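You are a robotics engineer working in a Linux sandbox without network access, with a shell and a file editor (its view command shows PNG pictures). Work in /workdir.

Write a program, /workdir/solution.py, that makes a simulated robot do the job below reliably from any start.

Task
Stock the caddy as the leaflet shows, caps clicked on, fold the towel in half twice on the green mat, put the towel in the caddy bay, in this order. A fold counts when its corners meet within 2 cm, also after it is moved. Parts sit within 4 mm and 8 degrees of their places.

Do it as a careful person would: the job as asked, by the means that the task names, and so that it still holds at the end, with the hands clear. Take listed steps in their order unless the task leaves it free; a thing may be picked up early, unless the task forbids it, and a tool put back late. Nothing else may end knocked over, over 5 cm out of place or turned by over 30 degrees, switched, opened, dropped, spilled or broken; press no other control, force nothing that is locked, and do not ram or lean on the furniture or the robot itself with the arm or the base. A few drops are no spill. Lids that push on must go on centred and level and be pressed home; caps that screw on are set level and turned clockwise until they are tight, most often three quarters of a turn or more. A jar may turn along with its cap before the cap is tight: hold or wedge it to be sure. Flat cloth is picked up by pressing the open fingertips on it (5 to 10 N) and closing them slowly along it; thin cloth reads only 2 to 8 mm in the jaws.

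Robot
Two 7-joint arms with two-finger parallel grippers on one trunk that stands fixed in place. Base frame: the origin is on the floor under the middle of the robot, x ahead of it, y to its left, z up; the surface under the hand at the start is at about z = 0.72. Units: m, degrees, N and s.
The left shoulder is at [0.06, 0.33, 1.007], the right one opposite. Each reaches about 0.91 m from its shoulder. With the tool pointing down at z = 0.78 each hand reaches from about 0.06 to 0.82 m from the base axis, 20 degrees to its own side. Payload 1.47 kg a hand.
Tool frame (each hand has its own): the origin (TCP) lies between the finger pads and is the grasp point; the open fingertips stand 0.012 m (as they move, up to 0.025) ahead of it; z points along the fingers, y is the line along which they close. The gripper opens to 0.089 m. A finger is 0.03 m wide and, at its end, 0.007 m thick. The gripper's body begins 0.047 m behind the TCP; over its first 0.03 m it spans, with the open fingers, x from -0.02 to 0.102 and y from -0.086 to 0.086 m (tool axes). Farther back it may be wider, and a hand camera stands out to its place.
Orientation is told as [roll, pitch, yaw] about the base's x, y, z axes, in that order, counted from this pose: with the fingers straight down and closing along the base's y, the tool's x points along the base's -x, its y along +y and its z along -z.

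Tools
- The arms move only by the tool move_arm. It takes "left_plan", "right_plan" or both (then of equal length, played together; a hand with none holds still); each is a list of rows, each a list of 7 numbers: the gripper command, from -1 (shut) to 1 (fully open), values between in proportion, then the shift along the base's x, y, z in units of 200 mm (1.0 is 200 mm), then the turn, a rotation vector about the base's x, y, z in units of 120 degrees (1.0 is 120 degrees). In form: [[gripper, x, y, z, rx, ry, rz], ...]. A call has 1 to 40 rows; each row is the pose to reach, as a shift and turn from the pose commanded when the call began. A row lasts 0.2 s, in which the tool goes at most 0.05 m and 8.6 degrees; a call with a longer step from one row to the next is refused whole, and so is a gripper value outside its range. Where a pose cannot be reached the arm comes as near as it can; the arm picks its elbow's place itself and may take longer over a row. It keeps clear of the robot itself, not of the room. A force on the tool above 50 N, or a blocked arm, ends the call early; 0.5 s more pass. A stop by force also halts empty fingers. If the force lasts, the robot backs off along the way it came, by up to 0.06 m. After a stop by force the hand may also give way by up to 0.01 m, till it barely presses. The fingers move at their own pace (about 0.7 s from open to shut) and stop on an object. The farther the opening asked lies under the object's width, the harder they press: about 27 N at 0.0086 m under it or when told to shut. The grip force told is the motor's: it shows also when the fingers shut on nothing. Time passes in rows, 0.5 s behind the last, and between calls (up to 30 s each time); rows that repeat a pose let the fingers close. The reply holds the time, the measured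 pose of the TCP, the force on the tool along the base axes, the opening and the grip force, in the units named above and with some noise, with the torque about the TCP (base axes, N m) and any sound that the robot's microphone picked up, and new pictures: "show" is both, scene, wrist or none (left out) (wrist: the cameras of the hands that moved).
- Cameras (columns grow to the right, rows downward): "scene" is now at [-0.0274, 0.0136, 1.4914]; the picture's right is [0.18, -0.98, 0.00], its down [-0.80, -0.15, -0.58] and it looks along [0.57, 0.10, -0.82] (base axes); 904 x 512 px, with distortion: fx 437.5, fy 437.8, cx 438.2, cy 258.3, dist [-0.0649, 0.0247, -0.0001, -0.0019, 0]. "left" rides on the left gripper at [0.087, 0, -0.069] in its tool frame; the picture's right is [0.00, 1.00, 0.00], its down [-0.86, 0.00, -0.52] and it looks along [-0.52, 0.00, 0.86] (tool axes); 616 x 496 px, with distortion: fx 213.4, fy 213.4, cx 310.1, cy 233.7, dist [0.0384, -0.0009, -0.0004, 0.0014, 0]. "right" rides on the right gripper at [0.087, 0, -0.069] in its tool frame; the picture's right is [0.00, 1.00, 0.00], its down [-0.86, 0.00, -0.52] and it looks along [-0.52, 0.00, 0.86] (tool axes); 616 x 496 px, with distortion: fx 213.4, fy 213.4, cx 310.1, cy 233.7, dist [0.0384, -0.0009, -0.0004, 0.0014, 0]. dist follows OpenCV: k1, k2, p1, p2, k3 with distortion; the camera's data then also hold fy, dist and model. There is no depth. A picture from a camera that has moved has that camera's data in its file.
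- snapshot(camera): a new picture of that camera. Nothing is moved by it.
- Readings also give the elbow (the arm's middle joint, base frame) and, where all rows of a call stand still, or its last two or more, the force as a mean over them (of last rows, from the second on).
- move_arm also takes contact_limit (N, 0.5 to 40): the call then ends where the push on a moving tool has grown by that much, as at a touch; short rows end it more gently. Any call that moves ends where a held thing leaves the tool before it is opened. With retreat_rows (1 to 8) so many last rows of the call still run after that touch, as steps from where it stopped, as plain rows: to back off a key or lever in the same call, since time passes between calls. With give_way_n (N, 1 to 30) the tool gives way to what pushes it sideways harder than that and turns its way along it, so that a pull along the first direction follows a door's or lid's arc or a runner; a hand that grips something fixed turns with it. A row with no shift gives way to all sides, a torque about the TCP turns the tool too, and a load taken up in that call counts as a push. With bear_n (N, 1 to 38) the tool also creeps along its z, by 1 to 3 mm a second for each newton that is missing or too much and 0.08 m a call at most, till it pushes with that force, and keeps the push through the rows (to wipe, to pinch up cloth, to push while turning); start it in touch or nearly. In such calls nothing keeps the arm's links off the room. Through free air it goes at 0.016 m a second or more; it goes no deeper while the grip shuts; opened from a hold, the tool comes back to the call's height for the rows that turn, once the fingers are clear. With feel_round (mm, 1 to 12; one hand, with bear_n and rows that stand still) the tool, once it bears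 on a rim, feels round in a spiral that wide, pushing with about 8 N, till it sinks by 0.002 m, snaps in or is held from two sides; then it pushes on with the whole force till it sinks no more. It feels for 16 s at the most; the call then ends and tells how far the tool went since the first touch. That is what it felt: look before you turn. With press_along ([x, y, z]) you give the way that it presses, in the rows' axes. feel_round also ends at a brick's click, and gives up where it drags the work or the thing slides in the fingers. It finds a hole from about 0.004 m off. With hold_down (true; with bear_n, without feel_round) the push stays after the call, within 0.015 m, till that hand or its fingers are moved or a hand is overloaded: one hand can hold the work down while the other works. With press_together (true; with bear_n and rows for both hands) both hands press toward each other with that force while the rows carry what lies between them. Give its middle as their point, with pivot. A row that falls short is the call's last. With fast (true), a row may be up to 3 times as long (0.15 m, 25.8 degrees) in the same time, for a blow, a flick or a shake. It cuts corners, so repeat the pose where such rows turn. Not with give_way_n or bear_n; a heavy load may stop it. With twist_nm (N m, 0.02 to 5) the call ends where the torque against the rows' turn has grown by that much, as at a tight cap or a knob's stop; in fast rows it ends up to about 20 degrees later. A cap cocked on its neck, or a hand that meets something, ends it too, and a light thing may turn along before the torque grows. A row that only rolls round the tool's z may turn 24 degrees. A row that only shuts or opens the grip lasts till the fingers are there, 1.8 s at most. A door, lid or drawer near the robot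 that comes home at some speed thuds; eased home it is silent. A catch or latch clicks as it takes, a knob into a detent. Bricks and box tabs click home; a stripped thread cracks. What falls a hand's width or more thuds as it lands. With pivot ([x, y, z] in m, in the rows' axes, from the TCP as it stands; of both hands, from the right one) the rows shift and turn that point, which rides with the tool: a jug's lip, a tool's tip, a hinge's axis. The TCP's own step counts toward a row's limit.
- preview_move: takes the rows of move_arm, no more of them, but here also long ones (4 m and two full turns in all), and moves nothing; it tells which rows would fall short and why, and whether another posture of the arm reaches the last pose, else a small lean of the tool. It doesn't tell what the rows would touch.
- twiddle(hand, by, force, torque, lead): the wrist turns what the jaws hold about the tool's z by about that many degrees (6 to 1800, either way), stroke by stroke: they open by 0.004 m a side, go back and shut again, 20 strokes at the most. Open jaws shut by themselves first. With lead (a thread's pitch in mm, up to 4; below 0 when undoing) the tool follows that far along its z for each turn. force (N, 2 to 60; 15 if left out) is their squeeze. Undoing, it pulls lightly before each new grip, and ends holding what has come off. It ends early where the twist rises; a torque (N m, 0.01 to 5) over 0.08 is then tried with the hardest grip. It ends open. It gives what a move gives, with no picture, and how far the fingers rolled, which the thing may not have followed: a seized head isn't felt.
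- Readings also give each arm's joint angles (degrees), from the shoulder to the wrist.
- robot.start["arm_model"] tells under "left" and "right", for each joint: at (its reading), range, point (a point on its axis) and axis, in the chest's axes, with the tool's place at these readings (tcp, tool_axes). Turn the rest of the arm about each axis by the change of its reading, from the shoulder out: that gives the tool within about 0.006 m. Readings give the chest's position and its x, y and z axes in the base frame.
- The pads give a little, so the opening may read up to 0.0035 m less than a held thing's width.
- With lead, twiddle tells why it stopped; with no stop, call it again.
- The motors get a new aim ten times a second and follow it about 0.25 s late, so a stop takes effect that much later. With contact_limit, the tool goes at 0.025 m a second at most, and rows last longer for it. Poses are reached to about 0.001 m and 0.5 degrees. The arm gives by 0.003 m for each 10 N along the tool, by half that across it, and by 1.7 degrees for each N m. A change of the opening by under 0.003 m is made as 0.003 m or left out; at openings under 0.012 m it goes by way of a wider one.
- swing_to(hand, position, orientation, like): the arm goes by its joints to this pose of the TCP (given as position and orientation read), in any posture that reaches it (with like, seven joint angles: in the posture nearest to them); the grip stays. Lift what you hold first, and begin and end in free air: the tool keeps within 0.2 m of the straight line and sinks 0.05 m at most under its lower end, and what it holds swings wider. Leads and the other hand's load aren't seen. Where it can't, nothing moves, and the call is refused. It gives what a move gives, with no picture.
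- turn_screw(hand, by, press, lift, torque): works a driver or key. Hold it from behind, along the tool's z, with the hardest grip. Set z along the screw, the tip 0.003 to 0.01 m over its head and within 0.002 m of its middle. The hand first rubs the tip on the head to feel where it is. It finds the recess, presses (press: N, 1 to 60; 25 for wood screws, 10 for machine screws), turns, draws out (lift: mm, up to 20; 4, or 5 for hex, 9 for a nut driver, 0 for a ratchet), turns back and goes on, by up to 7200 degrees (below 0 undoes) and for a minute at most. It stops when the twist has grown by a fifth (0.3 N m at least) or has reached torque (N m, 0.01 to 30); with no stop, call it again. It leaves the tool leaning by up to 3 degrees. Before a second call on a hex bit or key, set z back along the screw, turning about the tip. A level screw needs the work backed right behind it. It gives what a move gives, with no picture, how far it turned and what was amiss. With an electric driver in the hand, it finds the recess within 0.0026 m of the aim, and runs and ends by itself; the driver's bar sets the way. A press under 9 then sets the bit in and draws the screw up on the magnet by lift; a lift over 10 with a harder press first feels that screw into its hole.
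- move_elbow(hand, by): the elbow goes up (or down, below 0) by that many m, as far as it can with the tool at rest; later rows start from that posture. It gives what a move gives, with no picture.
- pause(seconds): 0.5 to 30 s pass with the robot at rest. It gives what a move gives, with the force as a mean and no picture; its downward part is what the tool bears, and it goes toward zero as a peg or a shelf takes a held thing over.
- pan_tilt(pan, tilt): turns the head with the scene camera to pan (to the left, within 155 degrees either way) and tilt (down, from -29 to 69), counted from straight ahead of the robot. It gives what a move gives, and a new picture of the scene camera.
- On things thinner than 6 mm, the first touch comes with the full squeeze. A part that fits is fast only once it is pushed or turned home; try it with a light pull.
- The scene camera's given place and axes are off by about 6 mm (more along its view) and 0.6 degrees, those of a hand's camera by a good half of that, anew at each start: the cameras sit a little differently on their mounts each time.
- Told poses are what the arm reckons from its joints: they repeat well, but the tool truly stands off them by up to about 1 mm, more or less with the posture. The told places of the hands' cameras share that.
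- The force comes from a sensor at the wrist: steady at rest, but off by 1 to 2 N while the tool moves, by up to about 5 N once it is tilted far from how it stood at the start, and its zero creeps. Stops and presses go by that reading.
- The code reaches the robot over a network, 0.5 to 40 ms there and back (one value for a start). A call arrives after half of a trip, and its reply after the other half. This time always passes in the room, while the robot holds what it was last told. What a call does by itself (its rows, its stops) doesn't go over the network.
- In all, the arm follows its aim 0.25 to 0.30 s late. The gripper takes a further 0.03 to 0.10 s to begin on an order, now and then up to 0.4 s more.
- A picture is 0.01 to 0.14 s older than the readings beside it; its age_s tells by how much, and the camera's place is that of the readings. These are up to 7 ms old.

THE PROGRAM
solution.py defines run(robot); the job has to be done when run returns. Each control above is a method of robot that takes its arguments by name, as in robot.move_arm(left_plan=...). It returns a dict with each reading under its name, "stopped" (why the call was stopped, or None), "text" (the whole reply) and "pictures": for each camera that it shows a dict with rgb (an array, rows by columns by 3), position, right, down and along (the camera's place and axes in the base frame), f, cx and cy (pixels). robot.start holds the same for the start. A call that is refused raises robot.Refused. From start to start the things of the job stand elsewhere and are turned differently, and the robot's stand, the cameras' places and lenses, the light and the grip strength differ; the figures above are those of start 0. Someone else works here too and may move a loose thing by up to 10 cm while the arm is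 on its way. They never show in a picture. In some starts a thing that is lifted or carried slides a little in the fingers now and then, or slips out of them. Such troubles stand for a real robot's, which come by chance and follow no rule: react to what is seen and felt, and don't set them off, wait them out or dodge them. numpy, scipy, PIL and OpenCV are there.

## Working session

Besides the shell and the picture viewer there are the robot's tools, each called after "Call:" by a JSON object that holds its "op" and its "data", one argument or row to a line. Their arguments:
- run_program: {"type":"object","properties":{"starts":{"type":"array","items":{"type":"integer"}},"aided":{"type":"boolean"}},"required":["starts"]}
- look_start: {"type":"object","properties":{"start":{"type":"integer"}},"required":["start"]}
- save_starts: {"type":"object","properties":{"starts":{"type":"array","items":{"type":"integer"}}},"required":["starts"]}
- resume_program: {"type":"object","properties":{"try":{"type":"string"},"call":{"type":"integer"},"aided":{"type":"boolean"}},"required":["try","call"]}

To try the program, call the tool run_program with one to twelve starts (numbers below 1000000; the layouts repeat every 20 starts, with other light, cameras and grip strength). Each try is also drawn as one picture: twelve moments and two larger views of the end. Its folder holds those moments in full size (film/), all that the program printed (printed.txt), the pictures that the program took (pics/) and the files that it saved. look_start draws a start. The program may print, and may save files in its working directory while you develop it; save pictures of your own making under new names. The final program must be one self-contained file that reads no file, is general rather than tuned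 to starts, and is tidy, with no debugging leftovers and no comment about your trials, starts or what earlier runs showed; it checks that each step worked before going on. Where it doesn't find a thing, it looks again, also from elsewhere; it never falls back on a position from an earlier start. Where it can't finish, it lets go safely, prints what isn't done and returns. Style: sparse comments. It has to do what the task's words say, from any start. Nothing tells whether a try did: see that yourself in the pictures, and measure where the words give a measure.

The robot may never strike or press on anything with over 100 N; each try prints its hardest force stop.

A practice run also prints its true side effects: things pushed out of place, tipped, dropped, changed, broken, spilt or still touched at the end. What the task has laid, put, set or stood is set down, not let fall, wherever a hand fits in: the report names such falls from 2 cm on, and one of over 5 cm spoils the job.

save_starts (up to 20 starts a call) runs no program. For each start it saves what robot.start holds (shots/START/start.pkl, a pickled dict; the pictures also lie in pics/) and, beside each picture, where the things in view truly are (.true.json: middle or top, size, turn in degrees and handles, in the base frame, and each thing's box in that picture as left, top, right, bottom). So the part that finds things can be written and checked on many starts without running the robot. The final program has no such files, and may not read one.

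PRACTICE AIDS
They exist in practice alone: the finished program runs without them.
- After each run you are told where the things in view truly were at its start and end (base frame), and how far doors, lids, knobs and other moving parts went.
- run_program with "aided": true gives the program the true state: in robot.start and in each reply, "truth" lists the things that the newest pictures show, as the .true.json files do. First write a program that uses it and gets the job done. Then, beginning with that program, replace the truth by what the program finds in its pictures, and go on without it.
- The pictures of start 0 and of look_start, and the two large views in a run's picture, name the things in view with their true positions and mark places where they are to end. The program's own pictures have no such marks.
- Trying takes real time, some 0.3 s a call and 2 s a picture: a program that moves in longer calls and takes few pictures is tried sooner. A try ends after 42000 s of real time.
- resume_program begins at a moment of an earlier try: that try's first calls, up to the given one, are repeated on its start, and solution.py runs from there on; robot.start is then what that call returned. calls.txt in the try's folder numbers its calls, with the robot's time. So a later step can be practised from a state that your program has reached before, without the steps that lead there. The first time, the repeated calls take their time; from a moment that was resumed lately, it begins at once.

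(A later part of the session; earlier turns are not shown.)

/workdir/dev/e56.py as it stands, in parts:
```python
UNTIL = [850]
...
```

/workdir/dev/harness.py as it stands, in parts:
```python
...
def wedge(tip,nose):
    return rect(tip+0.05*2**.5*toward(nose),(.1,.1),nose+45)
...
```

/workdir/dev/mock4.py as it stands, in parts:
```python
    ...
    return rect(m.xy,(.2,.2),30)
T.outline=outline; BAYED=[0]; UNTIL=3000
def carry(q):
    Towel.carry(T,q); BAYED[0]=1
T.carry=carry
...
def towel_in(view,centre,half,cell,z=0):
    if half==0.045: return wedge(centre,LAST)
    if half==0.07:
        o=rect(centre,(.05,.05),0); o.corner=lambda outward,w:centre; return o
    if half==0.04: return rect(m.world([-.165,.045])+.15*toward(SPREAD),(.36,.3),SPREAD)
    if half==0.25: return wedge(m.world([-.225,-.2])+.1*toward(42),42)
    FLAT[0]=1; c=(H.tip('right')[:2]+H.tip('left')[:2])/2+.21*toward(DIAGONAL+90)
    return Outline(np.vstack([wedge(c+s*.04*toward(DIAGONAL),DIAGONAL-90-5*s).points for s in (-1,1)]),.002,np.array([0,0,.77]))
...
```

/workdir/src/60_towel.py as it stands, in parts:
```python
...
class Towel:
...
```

```bash
cd /workdir; cat src/70_stock.py
```

```text
# ---------------------------------------------------------------- stocking the caddy

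ORDER = ('pot', 'can', 'lid', 'red cap', 'green bottle', 'blue bottle', 'green cap', 'blue cap', 'remover', 'brush', 'swab tube')
# Each cap with the part that it goes on, and the height of its rim on that part when home.
CAPS = {'lid': ('pot', 0.0705), 'red cap': ('can', 0.14), 'green cap': ('green bottle', 0.0825), 'blue cap': ('blue bottle', 0.0825)}
PICK_PLAY, PLACE_PLAY, CLEAR, SQUEEZE = 0.005, 0.003, 0.014, 0.009
HAND = 'right'


class Stocker:
    def __init__(self, arms, hands):
        self.arms, self.hands, self.chain = arms, hands, arms.chain[HAND]
        self.caddy, self.bodies, self.placed, self.snaps = None, {}, set(), 0
        self.blocked, self.misfits, self.doubted = set(), [], {}

    def others(self, name):
        return [body for other, body in self.bodies.items() if other != name]

    def look(self, camera=HAND):
        return paint(self.arms.look(camera), level_grid(self.caddy.xy - [0.05, 0], (0.25, 0.22), 0.005, TABLE))

    def within_reach(self, pos, rot):
        joints = self.chain.posture(pos, rot)
        return joints is not None and abs(joints[6]) < 150 and joints[3] < 163

    def go(self, way):
        return self.arms.play({HAND: way + way[-1:]})

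    def rise(self, z):
        pos, rot = self.arms.aim[HAND]
        return self.arms.line(HAND, *self.hands.eased(HAND, at(pos, max(z, pos[2])), rot))

    def visit(self, xy, z, nose):
        way = self.rise(z)
        self.go(way + self.arms.line(HAND, *self.hands.pose(HAND, at(xy, z), nose, 0), FULL, start=way[-1]))
        return self.look()

    def spots(self, centre, half, cell=0.005):
        spots = level_grid(centre, half, cell, 0).reshape(-1, 3)[:, :2]
        spots = spots[spots[:, 0] < self.caddy.xy[0] + 0.2]
        return lifted(spots, self.caddy.ground(spots))

    def survey(self):
        """Find the caddy, and learn from its holes how the hand's camera is mounted."""
        arms = self.arms
        for _ in range(3):
            self.hands.park(HAND)
            self.caddy, match = spot_caddy(arms.look('scene'), (0.65, -0.15), (0.3, 0.45), range(0, 360, 4))
            plate = self.caddy.world(PLATE)
            if match < 0.6 or not self.hands.enter(HAND, at(plate - [0.1, 0], 0.98), -90):
                arms.robot.pan_tilt(pan=heading(plate), tilt=55)
                continue
            views = [self.visit(plate + shift, z, nose) for shift, z, nose in (
                ((-0.03, 0), 0.91, -90), ((-0.03, 0), 0.84, -90), ((-0.07, 0), 0.91, -45), ((-0.07, 0.0), 0.91, 20),
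                ((-0.03, 0), 0.91, 90), ((-0.03, -0.02), 0.84, 90), ((-0.03, 0), 0.91, 90))]
            caddy, match = spot_caddy(views[0], plate, 0.04, self.caddy.yaw + np.arange(-4, 5))
            caddy, fix, share = fit_caddy(views, caddy, list(HOLES), True)
            log('caddy', caddy.xy.round(4), round(caddy.yaw, 2), match, share, fix.round(4).tolist(), arms.reply['time_s'])
            if share > 0.25:
                self.caddy, arms.fix[HAND] = caddy, fix
                return
        raise Failed('the caddy was not found')

    def follow_caddy(self):
        """Look at the empty holes again, in case the caddy has shifted with all that stands in it."""
        plate, old = self.caddy.world(PLATE), self.caddy
        views = [self.visit(plate - [0.05, 0], 0.95, nose) for nose in (-90, 0, 90)]
        empty = [name for name in HOLES if name not in self.placed]
        caddy, _, share = fit_caddy(views, old, empty) if empty else (old, None, 0)
        log('caddy again', (1000 * (caddy.world(PLATE) - plate)).round(1), round(caddy.yaw - old.yaw, 2), share)
        if share > 0.2 and np.linalg.norm(caddy.world(PLATE) - plate) > 0.0015:
            self.caddy = caddy
            for name in self.placed:
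                self.bodies[name] = Body(name, at(caddy.world(old.local(self.bodies[name].foot[:2])), self.bodies[name].foot[2]))

    def find_parts(self):
        """Find all that is still to be placed, standing in front of the caddy or fallen anywhere."""
        centre = self.caddy.xy
        views = [self.visit(centre + shift, 0.93, nose) for shift, nose in (
            ((-0.22, -0.17), 45), ((-0.27, -0.02), 0), ((-0.22, 0.13), -45))]
        before, self.bodies = self.bodies, {name: self.bodies[name] for name in self.placed}
        spots, doubtful = self.spots(centre - [0.15, 0], (0.3, 0.35)), []
        for name in SHAPES:
            if name not in self.placed:
                body, fit = find_part(views, name, spots[spots[:, 2] == TABLE], self.others(name))
                if fit < 1:
                    other, better = self.best_pose(views, name, spots)
                    if fit < 0.7 or better > fit + 0.15 * (np.linalg.norm(other.middle - body.middle) > 0.05):
                        body, fit = other, better
                    log(' found', name, body and off(body), body and body.axis.round(1), round(fit, 2))
                if fit > 0.7:
                    self.bodies[name] = body = body.like(before.get(name, body))
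                    doubtful += [body] if fit < 0.85 or not body.upright else []
        for body in doubtful:
            if not self.inspect(body):
                del self.bodies[body.name]

    def best_pose(self, views, name, spots):
        holes = [at(self.caddy.hole(hole), CADDY_FLOOR) for hole in HOLES if HOLES[hole][2] > SHAPES[name].radius]
        body, fit = max(find_part(views, name, np.vstack([spots, *holes]), self.others(name)),
                        find_part(views, name, spots, self.others(name), lying=True), key=lambda found: found[1])
        if body and abs(body.axis[2]) < 0.15:
            axis, middle = unit(at(body.axis, 0)), at(body.middle, self.caddy.ground(body.middle[:2]) + body.shape.radius)
            if abs(middle[2] - body.middle[2]) < 0.005:
                body = Body(name, middle - axis * body.shape.height / 2, axis)
        return body, fit

    def search(self, name):
        """Look all over the table for a part, from the head and from the hand, and then closely at the likeliest places."""
        centre = self.caddy.xy
        spots = self.spots(centre + [-0.12, 0.15], (0.32, 0.55), 0.007)
        views = [self.visit(centre + shift, 0.98, nose) for shift, nose in (((-0.08, -0.1), 0), ((-0.2, 0.2), 0))]
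        self.hands.park(HAND)
        guesses = [self.best_pose([view], name, spots) for view in (*views, self.look('scene'))]
        self.hands.enter(HAND, at(centre - [0.2, 0], 1.0), 0)
        for guess, fit in sorted(guesses, key=lambda found: -found[1]):
            log(' guess', name, guess and off(guess), round(fit, 2))
            if fit > 0.45 and self.inspect(guess):
                return
        raise Failed(f'the {name} was not found')

    def inspect(self, guess):
        """Look at a part from two sides; True if it is there."""
        name, xy = guess.name, guess.middle[:2]
        outward = heading(xy - self.chain.shoulder[:2])
        views = [self.visit(xy - 0.03 * toward(outward), 0.93, outward + turn) for turn in (-80, 0, 80)]
        body, fit = self.best_pose(views, name, self.spots(xy, 0.06, 0.004))
        log(' inspected', name, body and off(body), body and body.axis.round(2), round(fit, 2))
        there = fit > (0.8 if body and body.middle[1] > self.caddy.xy[1] + 0.21 else 0.68)
        if there:
            self.bodies[name] = body.like(guess)
        return there

    def seat(self, name):
        if name in CAPS:
            return Body(name, self.bodies[CAPS[name][0]].point(CAPS[name][1]))
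        return Body(name, at(self.caddy.hole(name), CADDY_FLOOR))

    def clear_of_all(self, pose):
        return min((apart(pose, other) for other in self.others(pose.name)), default=1)

    def stopovers(self, body):
        """Poses on a part's way to standing upright, on the most open spots in front of the caddy or in its bay."""
        name, shape = body.name, body.shape
        areas = [self.spots(self.caddy.xy + [-0.225, y], 0.025, 0.025) for y in (-0.15, -0.04, 0.05, 0.13)]
        standing = [max((Body(name, spot) for spot in area), key=self.clear_of_all) for area in areas]
        standing = sorted([*standing, Body(name, at(self.caddy.world(BAY), CADDY_FLOOR))], key=self.clear_of_all, reverse=True)
        standing = [pose for pose in standing if self.clear_of_all(pose) > 0.015]
        yield from standing
        for angle, stand in itertools.product((180, -135, 135, -90, 90, 0), standing):
            axis = at(toward(angle), 0)
            pose = Body(name, stand.foot - axis * shape.height / 2 + shape.radius * UP, axis)
            if self.clear_of_all(pose) > 0.015 and self.plan(body, pose) and self.plan(pose, stand):
                yield pose
        if body.axis[2] < -0.9:
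            yield from (Body(name, stand.point(shape.height), -UP) for stand in standing)

    def route(self, name):
        """The next move on a part's way to its seat, as (part, goal, plan) or None; it may be to clear a neighbour away."""
        body = self.bodies[name]
        near = [other for other in self.others(name) if other.name not in self.placed and apart(body, other) < 0.05]
        moves = itertools.chain([(body, self.seat(name))] * body.upright,
                                ((part, goal) for part in [body, *near] for goal in self.stopovers(part)))
        for part, goal in moves:
            plan = np.linalg.norm(goal.foot - part.foot) + np.linalg.norm(goal.axis - part.axis) > 0.02 and self.plan(part, goal)
            if plan:
                return part, goal, plan
        return None

    def ceiling(self, name, start, end):
        """The height at which the hand clears what stands about its way."""
        run = end[:2] - start[:2]
        tops = [CADDY_TOP + 0.02]
        for body in self.others(name):
            share = np.clip((body.middle[:2] - start[:2]) @ run / max(run @ run, 1e-9), 0, 1)
            if np.linalg.norm(start[:2] + share * run - body.middle[:2]) < 0.14:
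                tops.append(body.top)
        return max(tops) + 0.02

    def skyline(self, name, xy):
        """The height of the highest thing at or close to each of some places."""
        heights = np.where((np.abs(self.caddy.local(xy)) < CADDY_HALF + CLEAR).all(-1), CADDY_TOP, TABLE)
        for body in self.others(name):
            heights = np.maximum(heights, body.top * (body_distance(lifted(xy, body.middle[2]), body) < CLEAR))
        return heights

    def carry_way(self, grip, start, end):
        """Rows that take a held part from one pose of the hand to another, no higher than it has to go."""
        line = self.arms.line
        way = [(*start, grip.width - SQUEEZE)]
        across = way + line(HAND, *end, step=0.02, start=way[0])
        own = np.vstack([*hand_points(grip.width), grip.points()])
        points = np.array([at(pos, 0) + own @ tool_axes(rot).T for pos, rot, _ in across])
        needs = ndimage.maximum_filter1d((self.skyline(grip.name, points[..., :2]) + CLEAR - points[..., 2]).max(1), 3)
        needs[[0, -1]] = np.maximum(needs[[0, -1]], [start[0][2], end[0][2]])
        heights = np.minimum(np.maximum.accumulate(needs), np.maximum.accumulate(needs[::-1])[::-1])
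        for (pos, rot, _), z in zip(across, heights):
            way += line(HAND, at(pos, z), rot, step=0.03, start=way[-1])
        return way[1:] + line(HAND, *end, step=0.03, start=way[-1])

    def plan(self, body, goal):
        """The grip and the two spins that leave the hand most room at a part and at its goal, or None."""
        name, others = body.name, self.others(body.name)
        if body.upright and goal.upright:
            kinds = [(pitch, 0.012) for pitch in (0, 15, 30, 45, 55, -15, -30)]
        else:
            kinds = [(pitch, depth) for pitch in (45, 58, -30, -38, 90, 70, -70, -90, -125, -135, 145)
                     for depth in (0.01, 0.003, -0.003) if depth > 0 or abs(toward(pitch)[0]) > 0.5]
        spins, lasts, options = spins_on(body), spins_on(goal), []
        for pitch, depth in kinds:
            for rank, low in enumerate(GRIPS[name]):
                grip = Grip(name, pitch, low, depth)
                pick, place = (np.minimum(grip.rooms(pose, play, others, self.caddy), 0.011)
                               for pose, play in ((body, PICK_PLAY), (goal, PLACE_PLAY)))
                merit = (np.minimum.outer(pick, place) + 0.2 * np.add.outer(pick, place) - 5e-5 * abs(pitch) + 0.3 * depth
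                         - 0.0015 * rank - 8e-6 * (np.abs(np.subtract.outer(spins, lasts)) + np.abs(lasts + 170)))
                options += [(merit[i, j], grip, spins[i], lasts[j]) for i in np.flatnonzero(pick > 0.002)
                            for j in np.flatnonzero(place > 0.002) if (name, spins[i] % 180 // 30) not in self.blocked]
        feasible = functools.cache(lambda grip, pose, spin: all(self.within_reach(*grip.pose(pose, spin, rise)) for rise in (0, 0.07)))
        ranked = (option[1:] for option in sorted(options, key=lambda option: -option[0]))
        ranked = (option for option in ranked if feasible(option[0], goal, option[2]) and feasible(option[0], body, option[1]))
        for grip, spin, last in itertools.islice(ranked, 150):
            if all(self.within_reach(*row[:2]) for row in self.carry_way(grip, grip.pose(body, spin), grip.pose(goal, last))[::2]):
                return grip, spin, last
        return None

    def reach_for(self, pos, rot, gap):
        """Bring the empty hand over everything to a pose."""
        arms = self.arms
        high = self.ceiling(None, arms.aim[HAND][0], pos) + 0.03
        way = self.rise(high)
        if np.abs(np.array(arms.reply[HAND + '_joint angles'])[[0, 2]]).max() > 100:
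            self.go(way + arms.line(HAND, *self.hands.pose(HAND, at(self.caddy.xy - [0.16, 0], 1.0), 0, 0), start=way[-1]))
            self.hands.enter(HAND, at(self.caddy.xy - [0.18, 0], 1.0), 0)
            way = arms.line(HAND)
        way += arms.line(HAND, *self.hands.eased(HAND, at(pos, max(high, pos[2])), rot), gap, start=way[-1])
        self.go(way + arms.line(HAND, pos, rot, start=way[-1]))
        if np.linalg.norm(arms.pose(HAND)[0] - pos) > 0.004:
            raise Missed('the hand did not get there')

    def confirm(self, body, reach):
        """The part as the hand's camera sees it now, within reach of where it was."""
        view, others = self.look(), self.others(body.name)
        if not body.upright:
            seen, quality = edge_fit([view], body, others, level_grid((0, 0), reach / 2, 0.0005, 0).reshape(-1, 3))
        else:
            seen, quality = settle([view], body, others, reach)
        like = likeness([view], seen, others)[0]
        log('  seen', off(seen), round(quality, 2), round(like, 2), self.arms.reply['time_s'])
        found_again = np.linalg.norm(self.doubted.get(body.name, 0) - body.foot) < 0.005
        if not found_again and (quality < 0.22 or like < 0.2 and body.upright):
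            self.doubted[body.name] = body.foot
            raise Missed(f'the {body.name} is not where it was')
        return seen if quality >= 0.22 else body

    def pick(self, body, grip, spin):
        arms = self.arms
        pos, rot = grip.pose(body, spin)
        rise = body.top + 0.045 - pos[2]
        self.reach_for(pos + rise * UP, rot, grip.width + 2 * PICK_PLAY)
        for reach in (0.01, 0.005, 0.005):
            last, body = body, self.confirm(body, reach)
            if reach < 0.01 and np.linalg.norm(body.foot - last.foot) < 0.002:
                break
            arms.move(HAND, *grip.pose(body, spin, rise))
        self.bodies[body.name] = body
        pos, rot = grip.pose(body, spin)
        if not arms.move(HAND, pos, rot, step=0.02, contact_limit=3) and arms.pose(HAND)[0][2] > pos[2] + 0.003:
            self.misfits.append((body.name, spin % 180 // 30))
            self.blocked = {fit for fit in self.misfits[-4:] if self.misfits.count(fit) > 1}
            raise Missed(f'the fingers touched something on the way to the {body.name}')
        arms.move(HAND, gap=grip.width - SQUEEZE)
        if abs(arms.opening(HAND) - grip.width) > 0.005:
            arms.move(HAND, gap=grip.width + 2 * PICK_PLAY)
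            raise Missed(f'the fingers did not get the {body.name}')

    def carry(self, grip, goal, spin, rise):
        arms = self.arms
        arrived = self.go(self.carry_way(grip, arms.aim[HAND], grip.pose(goal, spin, rise)))
        if arms.opening(HAND) < grip.width - 0.005:
            raise Missed(f'the {grip.name} slipped out')
        return arrived

    def lower(self, grip, goal, spin, limit):
        """Lower a held part until it rests; returns how far over its goal it stopped."""
        self.arms.move(HAND, *grip.pose(goal, spin, -0.008), step=0.004, contact_limit=limit)
        return self.shortfall(grip, goal)

    def shortfall(self, grip, goal):
        if self.arms.opening(HAND) < grip.width - 0.005:
            raise Missed(f'the {grip.name} slipped out')
        log('   foot over goal', (1000 * (grip.body(*self.arms.pose(HAND)).foot - goal.foot)).round(1))
        return grip.body(*self.arms.pose(HAND)).foot[2] - goal.foot[2]

    def let_go(self, grip, goal):
        arms = self.arms
        self.bodies[goal.name] = goal
        arms.move(HAND, gap=grip.width + 2 * PLACE_PLAY)
        self.go(arms.line(HAND, at(arms.aim[HAND][0], goal.top + 0.045), step=0.02))

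    def set_down(self, grip, goal, spin):
        self.carry(grip, goal, spin, 0.02)
        self.lower(grip, goal, spin, 4)
        self.let_go(grip, goal)

    def push(self, limit):
        """Push straight down, harder and harder, until something snaps or the force reaches the limit."""
        arms = self.arms
        start, snaps = arms.pose(HAND)[0], arms.snaps
        for _ in range(18):
            pos, force = arms.pose(HAND)[0], arms.force(HAND)[2]
            if arms.snaps > snaps or force > limit - 1 or start[2] - pos[2] > 0.02:
                break
            if not arms.move(HAND, arms.aim[HAND][0] + at(start - pos, -np.clip(0.0005 * (limit - force), 0.001, 0.005)), count=2):
                break
        log('    pushed', (1000 * (arms.pose(HAND)[0] - start)).round(1), arms.force(HAND), arms.snaps - snaps)

    def touch(self, point, yaws, bodies):
        """Set the shut fingertips on a point from above, in one of the given yaws; returns the pose."""
        points, now = np.vstack(hand_points(0)), split(self.arms.aim[HAND][1])[1]
        rots = [(attitude(yaw, pitch), pitch) for pitch in (0, 10, 20, 30, 45) for yaw in sorted(yaws, key=lambda yaw: abs(wrap(yaw - now)))]
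        poses = [(point - tool_axes(rot) @ [-0.015 * (pitch > 0), 0, finger_reach(0)], rot) for rot, pitch in rots]
        for least, (pos, rot) in itertools.product((0.01, 0.001), poses):
            if (room_for(pos + points @ tool_axes(rot).T, bodies, self.caddy) > least
                    and all(self.within_reach(pos + rise * UP, rot) for rise in (-0.03, 0.02))):
                self.reach_for(pos + 0.015 * UP, rot, 0)
                self.arms.move(HAND, pos - 0.01 * UP, step=0.004, contact_limit=3)
                return pos
        raise Failed('there is no room for the fingers')

    def press(self, cap):
        pos = self.touch(cap.point(cap.shape.height), SPINS, [body for body in self.others(cap.name) if body.name != CAPS[cap.name][0]])
        self.push(47)
        self.arms.move(HAND, pos + 0.02 * UP, step=0.02)

    def roll_clear(self, body):
        """Roll a lying part a little toward its more open side."""
        if abs(body.axis[2]) > 0.5:
            raise Failed(f'there is no room to take the {body.name}')
        others, side = self.others(body.name), unit(np.cross(body.axis, UP))
        way = max(side, -side, key=lambda way: room_for(body.middle + 0.035 * way[None], others, self.caddy))
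        pos = self.touch(at(body.middle + 0.004 * way, body.middle[2] + body.shape.radius), [heading(way), heading(-way)], others)
        self.go(self.arms.line(HAND, self.arms.aim[HAND][0] + 0.02 * way, step=0.004))
        self.arms.move(HAND, pos + 0.02 * (way + UP), step=0.01)

    def insert(self, grip, seat, spin):
        """Put a held part into its hole or a held cap on its part; False if it is still in the hand."""
        arms, name = self.arms, seat.name
        self.carry(grip, seat, spin, (self.bodies[CAPS[name][0]].top if name in CAPS else CADDY_TOP) - seat.foot[2] + 0.012)
        play = 0.009 if name in CAPS else 0.018
        if self.lower(grip, seat, spin, 8) > play and name in self.misfits:
            arms.play({HAND: [(*arms.aim[HAND], arms.gap[HAND])] * 3}, bear_n=10, feel_round=4, press_along=[0, 0, -1])
            brief(arms, HAND, '   felt')
        if self.shortfall(grip, seat) > play:
            return False
        self.let_go(grip, seat)
        return True

    def advance(self, name):
        """Take a part to its seat, or to a pose from which that will be possible; True once it is seated."""
        move = self.route(name)
        if not move:
            log('ROLL', name)
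            self.roll_clear(self.bodies[name])
            return self.review(self.bodies[name])
        body, goal, (grip, spin, last) = move
        log('plan', body.name, 'pitch', round(grip.pitch), 'foot', grip.foot.round(3), spin, last, goal.foot.round(3), goal.axis.round(1))
        self.pick(body, grip, spin)
        if not np.allclose(goal.foot, self.seat(name).foot):
            self.set_down(grip, goal, last)
            return self.review(goal)
        self.snaps = self.arms.snaps
        if not self.insert(grip, goal, last):
            self.set_down(grip, self.bodies[name], spin)
            self.misfits.append(name)
            if name in CAPS and self.misfits.count(name) % 2 == 0:
                self.bodies[name] = self.bodies[name].upended()
            raise Missed(f'the {name} did not go in')
        return True

    def review(self, body):
        if not self.inspect(body):
            raise Missed(f'the {body.name} did not stay where it was put')
        return False

    def click_on(self, name):
        for _ in range(4):
            try:
                if self.arms.snaps == self.snaps:
                    self.press(self.bodies[name])
            except Missed as reason:
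                print(f'Trying again: {reason}.')
        if self.arms.snaps == self.snaps:
            raise Failed(f'the {name} did not click on')

    def place(self, name):
        for _ in range(16):
            try:
                if name not in self.bodies:
                    self.search(name)
                if self.advance(name):
                    self.placed.add(name)
                    return self.click_on(name) if name in CAPS else None
            except Missed as reason:
                print(f'Looking again: {reason}.')
                log('MISSED', reason)
                self.go(self.rise(0.96))
                if name in self.misfits:
                    self.follow_caddy()
                self.find_parts()
        raise Failed(f'the {name} could not be put in its place')

    def missing(self):
        """The parts that are not seen in their seats."""
        plate = self.caddy.world(PLATE)
        views = [self.visit(plate - [0.03, 0], 0.96, nose) for nose in (-90, 0, 90)]
        missing = []
        # The pot is all but hidden under its lid, and the brush shows little more than its bristles.
        for name in ORDER[1:]:
            body, others, least = self.bodies[name], self.others(name), 0.1 if name == 'brush' else 0.3
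            if not any(likeness([view], pose, others)[0] > least for reach in (0, 0.012)
                       for pose in [settle(views, body, others, reach)[0] if reach else body] for view in views):
                missing.append(name)
        log('SEATS', missing)
        return missing

    def stock(self):
        self.survey()
        for _ in range(3):
            self.find_parts()
            for name in ORDER:
                if name not in self.placed:
                    self.place(name)
            missing = self.missing()
            if not missing:
                return
            self.placed -= set(missing)
        raise Failed(f'the {missing[0]} did not stay in its place')
```

```bash
cd /workdir; python3 - <<'E'
s=open('dev/mock4.py').read()
s=s.replace("T.outline=outline; BAYED=[0]; UNTIL=3000","T.outline=outline; BAYED=[0]")
s=s.replace("def carry(q):\n    Towel.carry(T,q); BAYED[0]=1","def carry():\n    Towel.carry(T); BAYED[0]=1")
s=s.replace("    if half==0.045: return wedge(centre,LAST)","    if half==0.045: return wedge(centre,LAST)\n    if half==0.1: return wedge(centre,42)")
open('dev/mock4.py','w').write(s)
E
cat dev/mock2.py; for k in 2 9; do timeout 280 python3 dev/mock4.py $k 2>&1 | tail -40; done
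```

```text
# runs solution.py's stocking blind with ideal kinematics and ideal sight, to catch crashes
import sys,glob,json,pickle,numpy as np,os
from scipy.spatial.transform import Rotation as Rot
src=open('/workdir/dev/mock.py').read()
k=int(sys.argv[1]); G={}; exec(compile(open('/workdir/solution.py').read(),'solution.py','exec'),G)
exec(src[src.index('class Robot'):src.index("os.chdir")].replace("        s.pics=","        #").replace("        s.shots=","        #"))
Robot.snapshot=lambda s,camera:{'pictures':{camera:s.start['pictures'][camera]}}
T={}
for f in glob.glob(f'/workdir/shots/{k}/pics/*.true.json'): T.update({t['name']:t for t in json.load(open(f))['things']})
S=G['Stocker']; c=T['cleaning caddy']
G['TRUE'].update({G['NAMES'].get(n,n):dict(t,t=0) for n,t in T.items()})
def survey(s): s.caddy=G['Caddy'](*c['centre'][:2],c['yaw']+90); s.hands.enter('right',[.5,-.2,.98],0)
def find(s): s.bodies.update({G['NAMES'][n]:G['Body'](G['NAMES'][n],G['at'](t['centre'],.72)) for n,t in T.items() if n in G['NAMES'] and G['NAMES'][n] not in s.placed})
def inspect(s,g): s.bodies[g.name]=g; return True
def push(s,l): s.arms.snaps+=1
S.survey,S.find_parts,S.confirm,S.inspect,S.push=survey,find,lambda s,b,r:b,inspect,push
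G['paint']=lambda v,w:v
os.chdir('/workdir/tmp'); open('log.txt','w')
G['run'](Robot())
FAILED time
1079.5999999999983
STEP 22.3 loose
   !! 90.39999999999999 [''] [[31, -6, -3, 121, 0, 65, -151], [80, -31, -48, 124, -23, 79, -139]]
   !! 113.5 [''] [[31, -6, -3, 121, 0, 65, -151], [80, -31, -48, 124, -23, 79, -139]]
STEP 141.7 loose
   !! 163.5 [''] [[31, -6, -3, 121, 0, 65, -151], [80, -31, -48, 124, -23, 79, -139]]
STEP 176.5 strip
STEP 266.40000000000026 packet
STEP 291.80000000000024 spoilt
   !! 363.0000000000001 [''] [[31, -6, -3, 121, 0, 65, -151], [80, -31, -48, 124, -23, 79, -139]]
   !! 386.1000000000001 [''] [[31, -6, -3, 121, 0, 65, -151], [80, -31, -48, 124, -23, 79, -139]]
STEP 414.3 loose
   !! 436.09999999999997 [''] [[31, -6, -3, 121, 0, 65, -151], [80, -31, -48, 124, -23, 79, -139]]
STEP 449.09999999999997 strip
STEP 518.0000000000001 packet
STEP 543.2000000000002 spoilt
   !! 614.4000000000001 [''] [[31, -6, -3, 121, 0, 65, -151], [80, -31, -48, 124, -23, 79, -139]]
   !! 637.5000000000001 [''] [[31, -6, -3, 121, 0, 65, -151], [80, -31, -48, 124, -23, 79, -139]]
STEP 665.7000000000002 loose
   !! 687.5000000000001 [''] [[31, -6, -3, 121, 0, 65, -151], [80, -31, -48, 124, -23, 79, -139]]
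STEP 700.5000000000001 strip
STEP 779.8999999999993 packet
STEP 805.4999999999994 spoilt
   !! 876.6999999999994 [''] [[31, -6, -3, 121, 0, 65, -151], [80, -31, -48, 124, -23, 79, -139]]
   !! 899.7999999999994 [''] [[31, -6, -3, 121, 0, 65, -151], [80, -31, -48, 124, -23, 79, -139]]
STEP 927.9999999999994 loose
   !! 949.7999999999994 [''] [[31, -6, -3, 121, 0, 65, -151], [80, -31, -48, 124, -23, 79, -139]]
STEP 962.7999999999994 strip
STEP 1042.1999999999985 packet
STEP 1067.7999999999984 spoilt

FAILED reopened
369.79999999999995
STEP 22.3 loose
   !! 90.39999999999999 [''] [[31, -6, -3, 121, 0, 65, -151], [80, -31, -48, 124, -23, 79, -139]]
   !! 113.5 [''] [[31, -6, -3, 121, 0, 65, -151], [80, -31, -48, 124, -23, 79, -139]]
STEP 141.7 loose
   !! 163.5 [''] [[31, -6, -3, 121, 0, 65, -151], [80, -31, -48, 124, -23, 79, -139]]
STEP 176.5 strip
STEP 247.70000000000016 packet
STEP 295.5000000000001 packet
   BAY 300.2000000000001 plies [[-10, 0], [-10, 0], [0, -10]] z [1, 3, 3, 2] max 14 seen top [-221, 716] corner [-224, 7
STEP 304.9000000000001 spoilt
```

```bash
cd /workdir; timeout 500 python3 dev/mock2.py 2 2>&1 | tail -20; tail -30 tmp/log.txt | cut -c1-200
```

```text
Looking again: the fingers caught no cloth.
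Looking again: the fingers caught no cloth.
Looking again: the fingers caught no cloth.
Looking again: the fingers caught no cloth.
Looking again: the fingers caught no cloth.
Looking again: the fingers caught no cloth.
Looking again: the fingers caught no cloth.
Looking again: the fingers caught no cloth.
Looking again: the fingers caught no cloth.
Looking again: the fingers caught no cloth.
Looking again: the fingers caught no cloth.
Looking again: the fingers caught no cloth.
Looking again: the fingers caught no cloth.
Looking again: the fingers caught no cloth.
Looking again: the fingers caught no cloth.
Looking again: the fingers caught no cloth.
Looking again: the fingers caught no cloth.
Looking again: the fingers caught no cloth.
Looking again: the fingers caught no cloth.
Looking again: the fingers caught no cloth.
  scoop left [0.359 0.305] -6 from [0.362 0.303] true corner 3 at 19 z 0.723
   pinch 1158.0 {'left': np.float64(0.0)}
  scoop left [0.359 0.305] -6 from [0.359 0.305] true corner 3 at 19 z 0.723
   pinch 1165.0 {'left': np.float64(0.0)}
  scoop left [0.359 0.305] -6 from [0.359 0.305] true corner 3 at 19 z 0.723
   pinch 1172.0 {'left': np.float64(0.0)}
MISSED 1172.0 the fingers caught no cloth
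STEP 1173.0 loose
   true [[0.535, 0.346, 0.723], [0.598, 0.261, 0.76], [0.581, 0.204, 0.723], [0.371, 0.29, 0.723]] open 0.3 top 0.776 DIST [70, 112, 149, 173, 227, 232]
   quad [[0.612, 0.372], [0.343, 0.372], [0.414, 0.217], [0.581, 0.196]] sides [0.269 0.171 0.168 0.179] skew 0.046 gaps [0.02  0.064 0.019 0.012] filled 0.908
  scoop left [0.359 0.305] -6 from [0.362 0.303] true corner 3 at 19 z 0.723
   pinch 1181.0 {'left': np.float64(0.0)}
  scoop left [0.359 0.305] -6 from [0.359 0.305] true corner 3 at 19 z 0.723
   pinch 1188.0 {'left': np.float64(0.0)}
  scoop left [0.359 0.305] -6 from [0.359 0.305] true corner 3 at 19 z 0.723
   pinch 1195.0 {'left': np.float64(0.0)}
MISSED 1195.0 the fingers caught no cloth
STEP 1196.0 loose
   true [[0.535, 0.346, 0.723], [0.598, 0.261, 0.76], [0.581, 0.204, 0.723], [0.371, 0.29, 0.723]] open 0.3 top 0.776 DIST [70, 112, 149, 173, 227, 232]
   quad [[0.612, 0.372], [0.343, 0.372], [0.414, 0.217], [0.581, 0.196]] sides [0.269 0.171 0.168 0.179] skew 0.046 gaps [0.02  0.064 0.019 0.012] filled 0.908
  scoop left [0.359 0.305] -6 from [0.362 0.303] true corner 3 at 19 z 0.723
   pinch 1204.0 {'left': np.float64(0.0)}
  scoop left [0.359 0.305] -6 from [0.359 0.305] true corner 3 at 19 z 0.723
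   pinch 1211.0 {'left': np.float64(0.0)}
  scoop left [0.359 0.305] -6 from [0.359 0.305] true corner 3 at 19 z 0.723
   pinch 1218.0 {'left': np.float64(0.0)}
MISSED 1218.0 the fingers caught no cloth
FAILED time
END 1219.0
   true [[0.535, 0.346, 0.723], [0.598, 0.261, 0.76], [0.581, 0.204, 0.723], [0.371, 0.29, 0.723]] open 0.3 top 0.776 DIST [70, 112, 149, 173, 227, 232]
```

```bash
cd /workdir; grep -n "SEATS\|FAILED\|STOCKED\|Traceback\|Error" tmp/log.txt | head
```

```text
34:Traceback (most recent call last):
51:AttributeError: 'View' object has no attribute 'maps'
53:STOCKED 103.0
536:FAILED time
```

```bash
cd /workdir; sed -n 34,51p tmp/log.txt | cut -c1-160; sed -e "s/^G\['paint'\]=lambda v,w:v/G['Towel'].stow=lambda s:None/" dev/mock2.py > tmp/mock2b.py; timeout 550 python3 tmp/mock2b.py 2 2>&1 | tail -5;  grep -n "SEATS\|FAILED\|STOCKED\|Traceback\|Error" tmp/log.txt | head
```

```text
Traceback (most recent call last):
  File "solution.py", line 2294, in run
    S.stock()
    ~~~~~~~^^
  File "solution.py", line 2074, in stock
    missing = self.missing()
  File "solution.py", line 2061, in missing
    if not any(likeness([view], pose, others)[0] > least for reach in (0, 0.012)
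           ~~~^^^^^^^^^^^^^^^^^^^^^^^^^^^^^^^^^^^^^^^^^^^^^^^^^^^^^^^^^^^^^^^^^^
  File "solution.py", line 2061, in <genexpr>
    if not any(likeness([view], pose, others)[0] > least for reach in (0, 0.012)
               ~~~~~~~~^^^^^^^^^^^^^^^^^^^^^^
  File "solution.py", line 628, in likeness
    total += size * (view.maps[(*inner, colours)].mean() - 0.8 * view.maps[outer][:, main].mean())
                     ^^^^^^^^^
AttributeError: 'View' object has no attribute 'maps'
FAILED the can did not stay in its place
34:SEATS ['can', 'lid', 'red cap', 'green bottle', 'blue bottle', 'green cap', 'blue cap', 'remover', 'swab tube']
62:SEATS ['can', 'lid', 'red cap', 'green bottle', 'blue bottle', 'green cap', 'blue cap', 'remover', 'swab tube']
90:SEATS ['can', 'lid', 'red cap', 'green bottle', 'blue bottle', 'green cap', 'blue cap', 'remover', 'swab tube']
91:FAILED the can did not stay in its place
92:STOCKED 277.0
```

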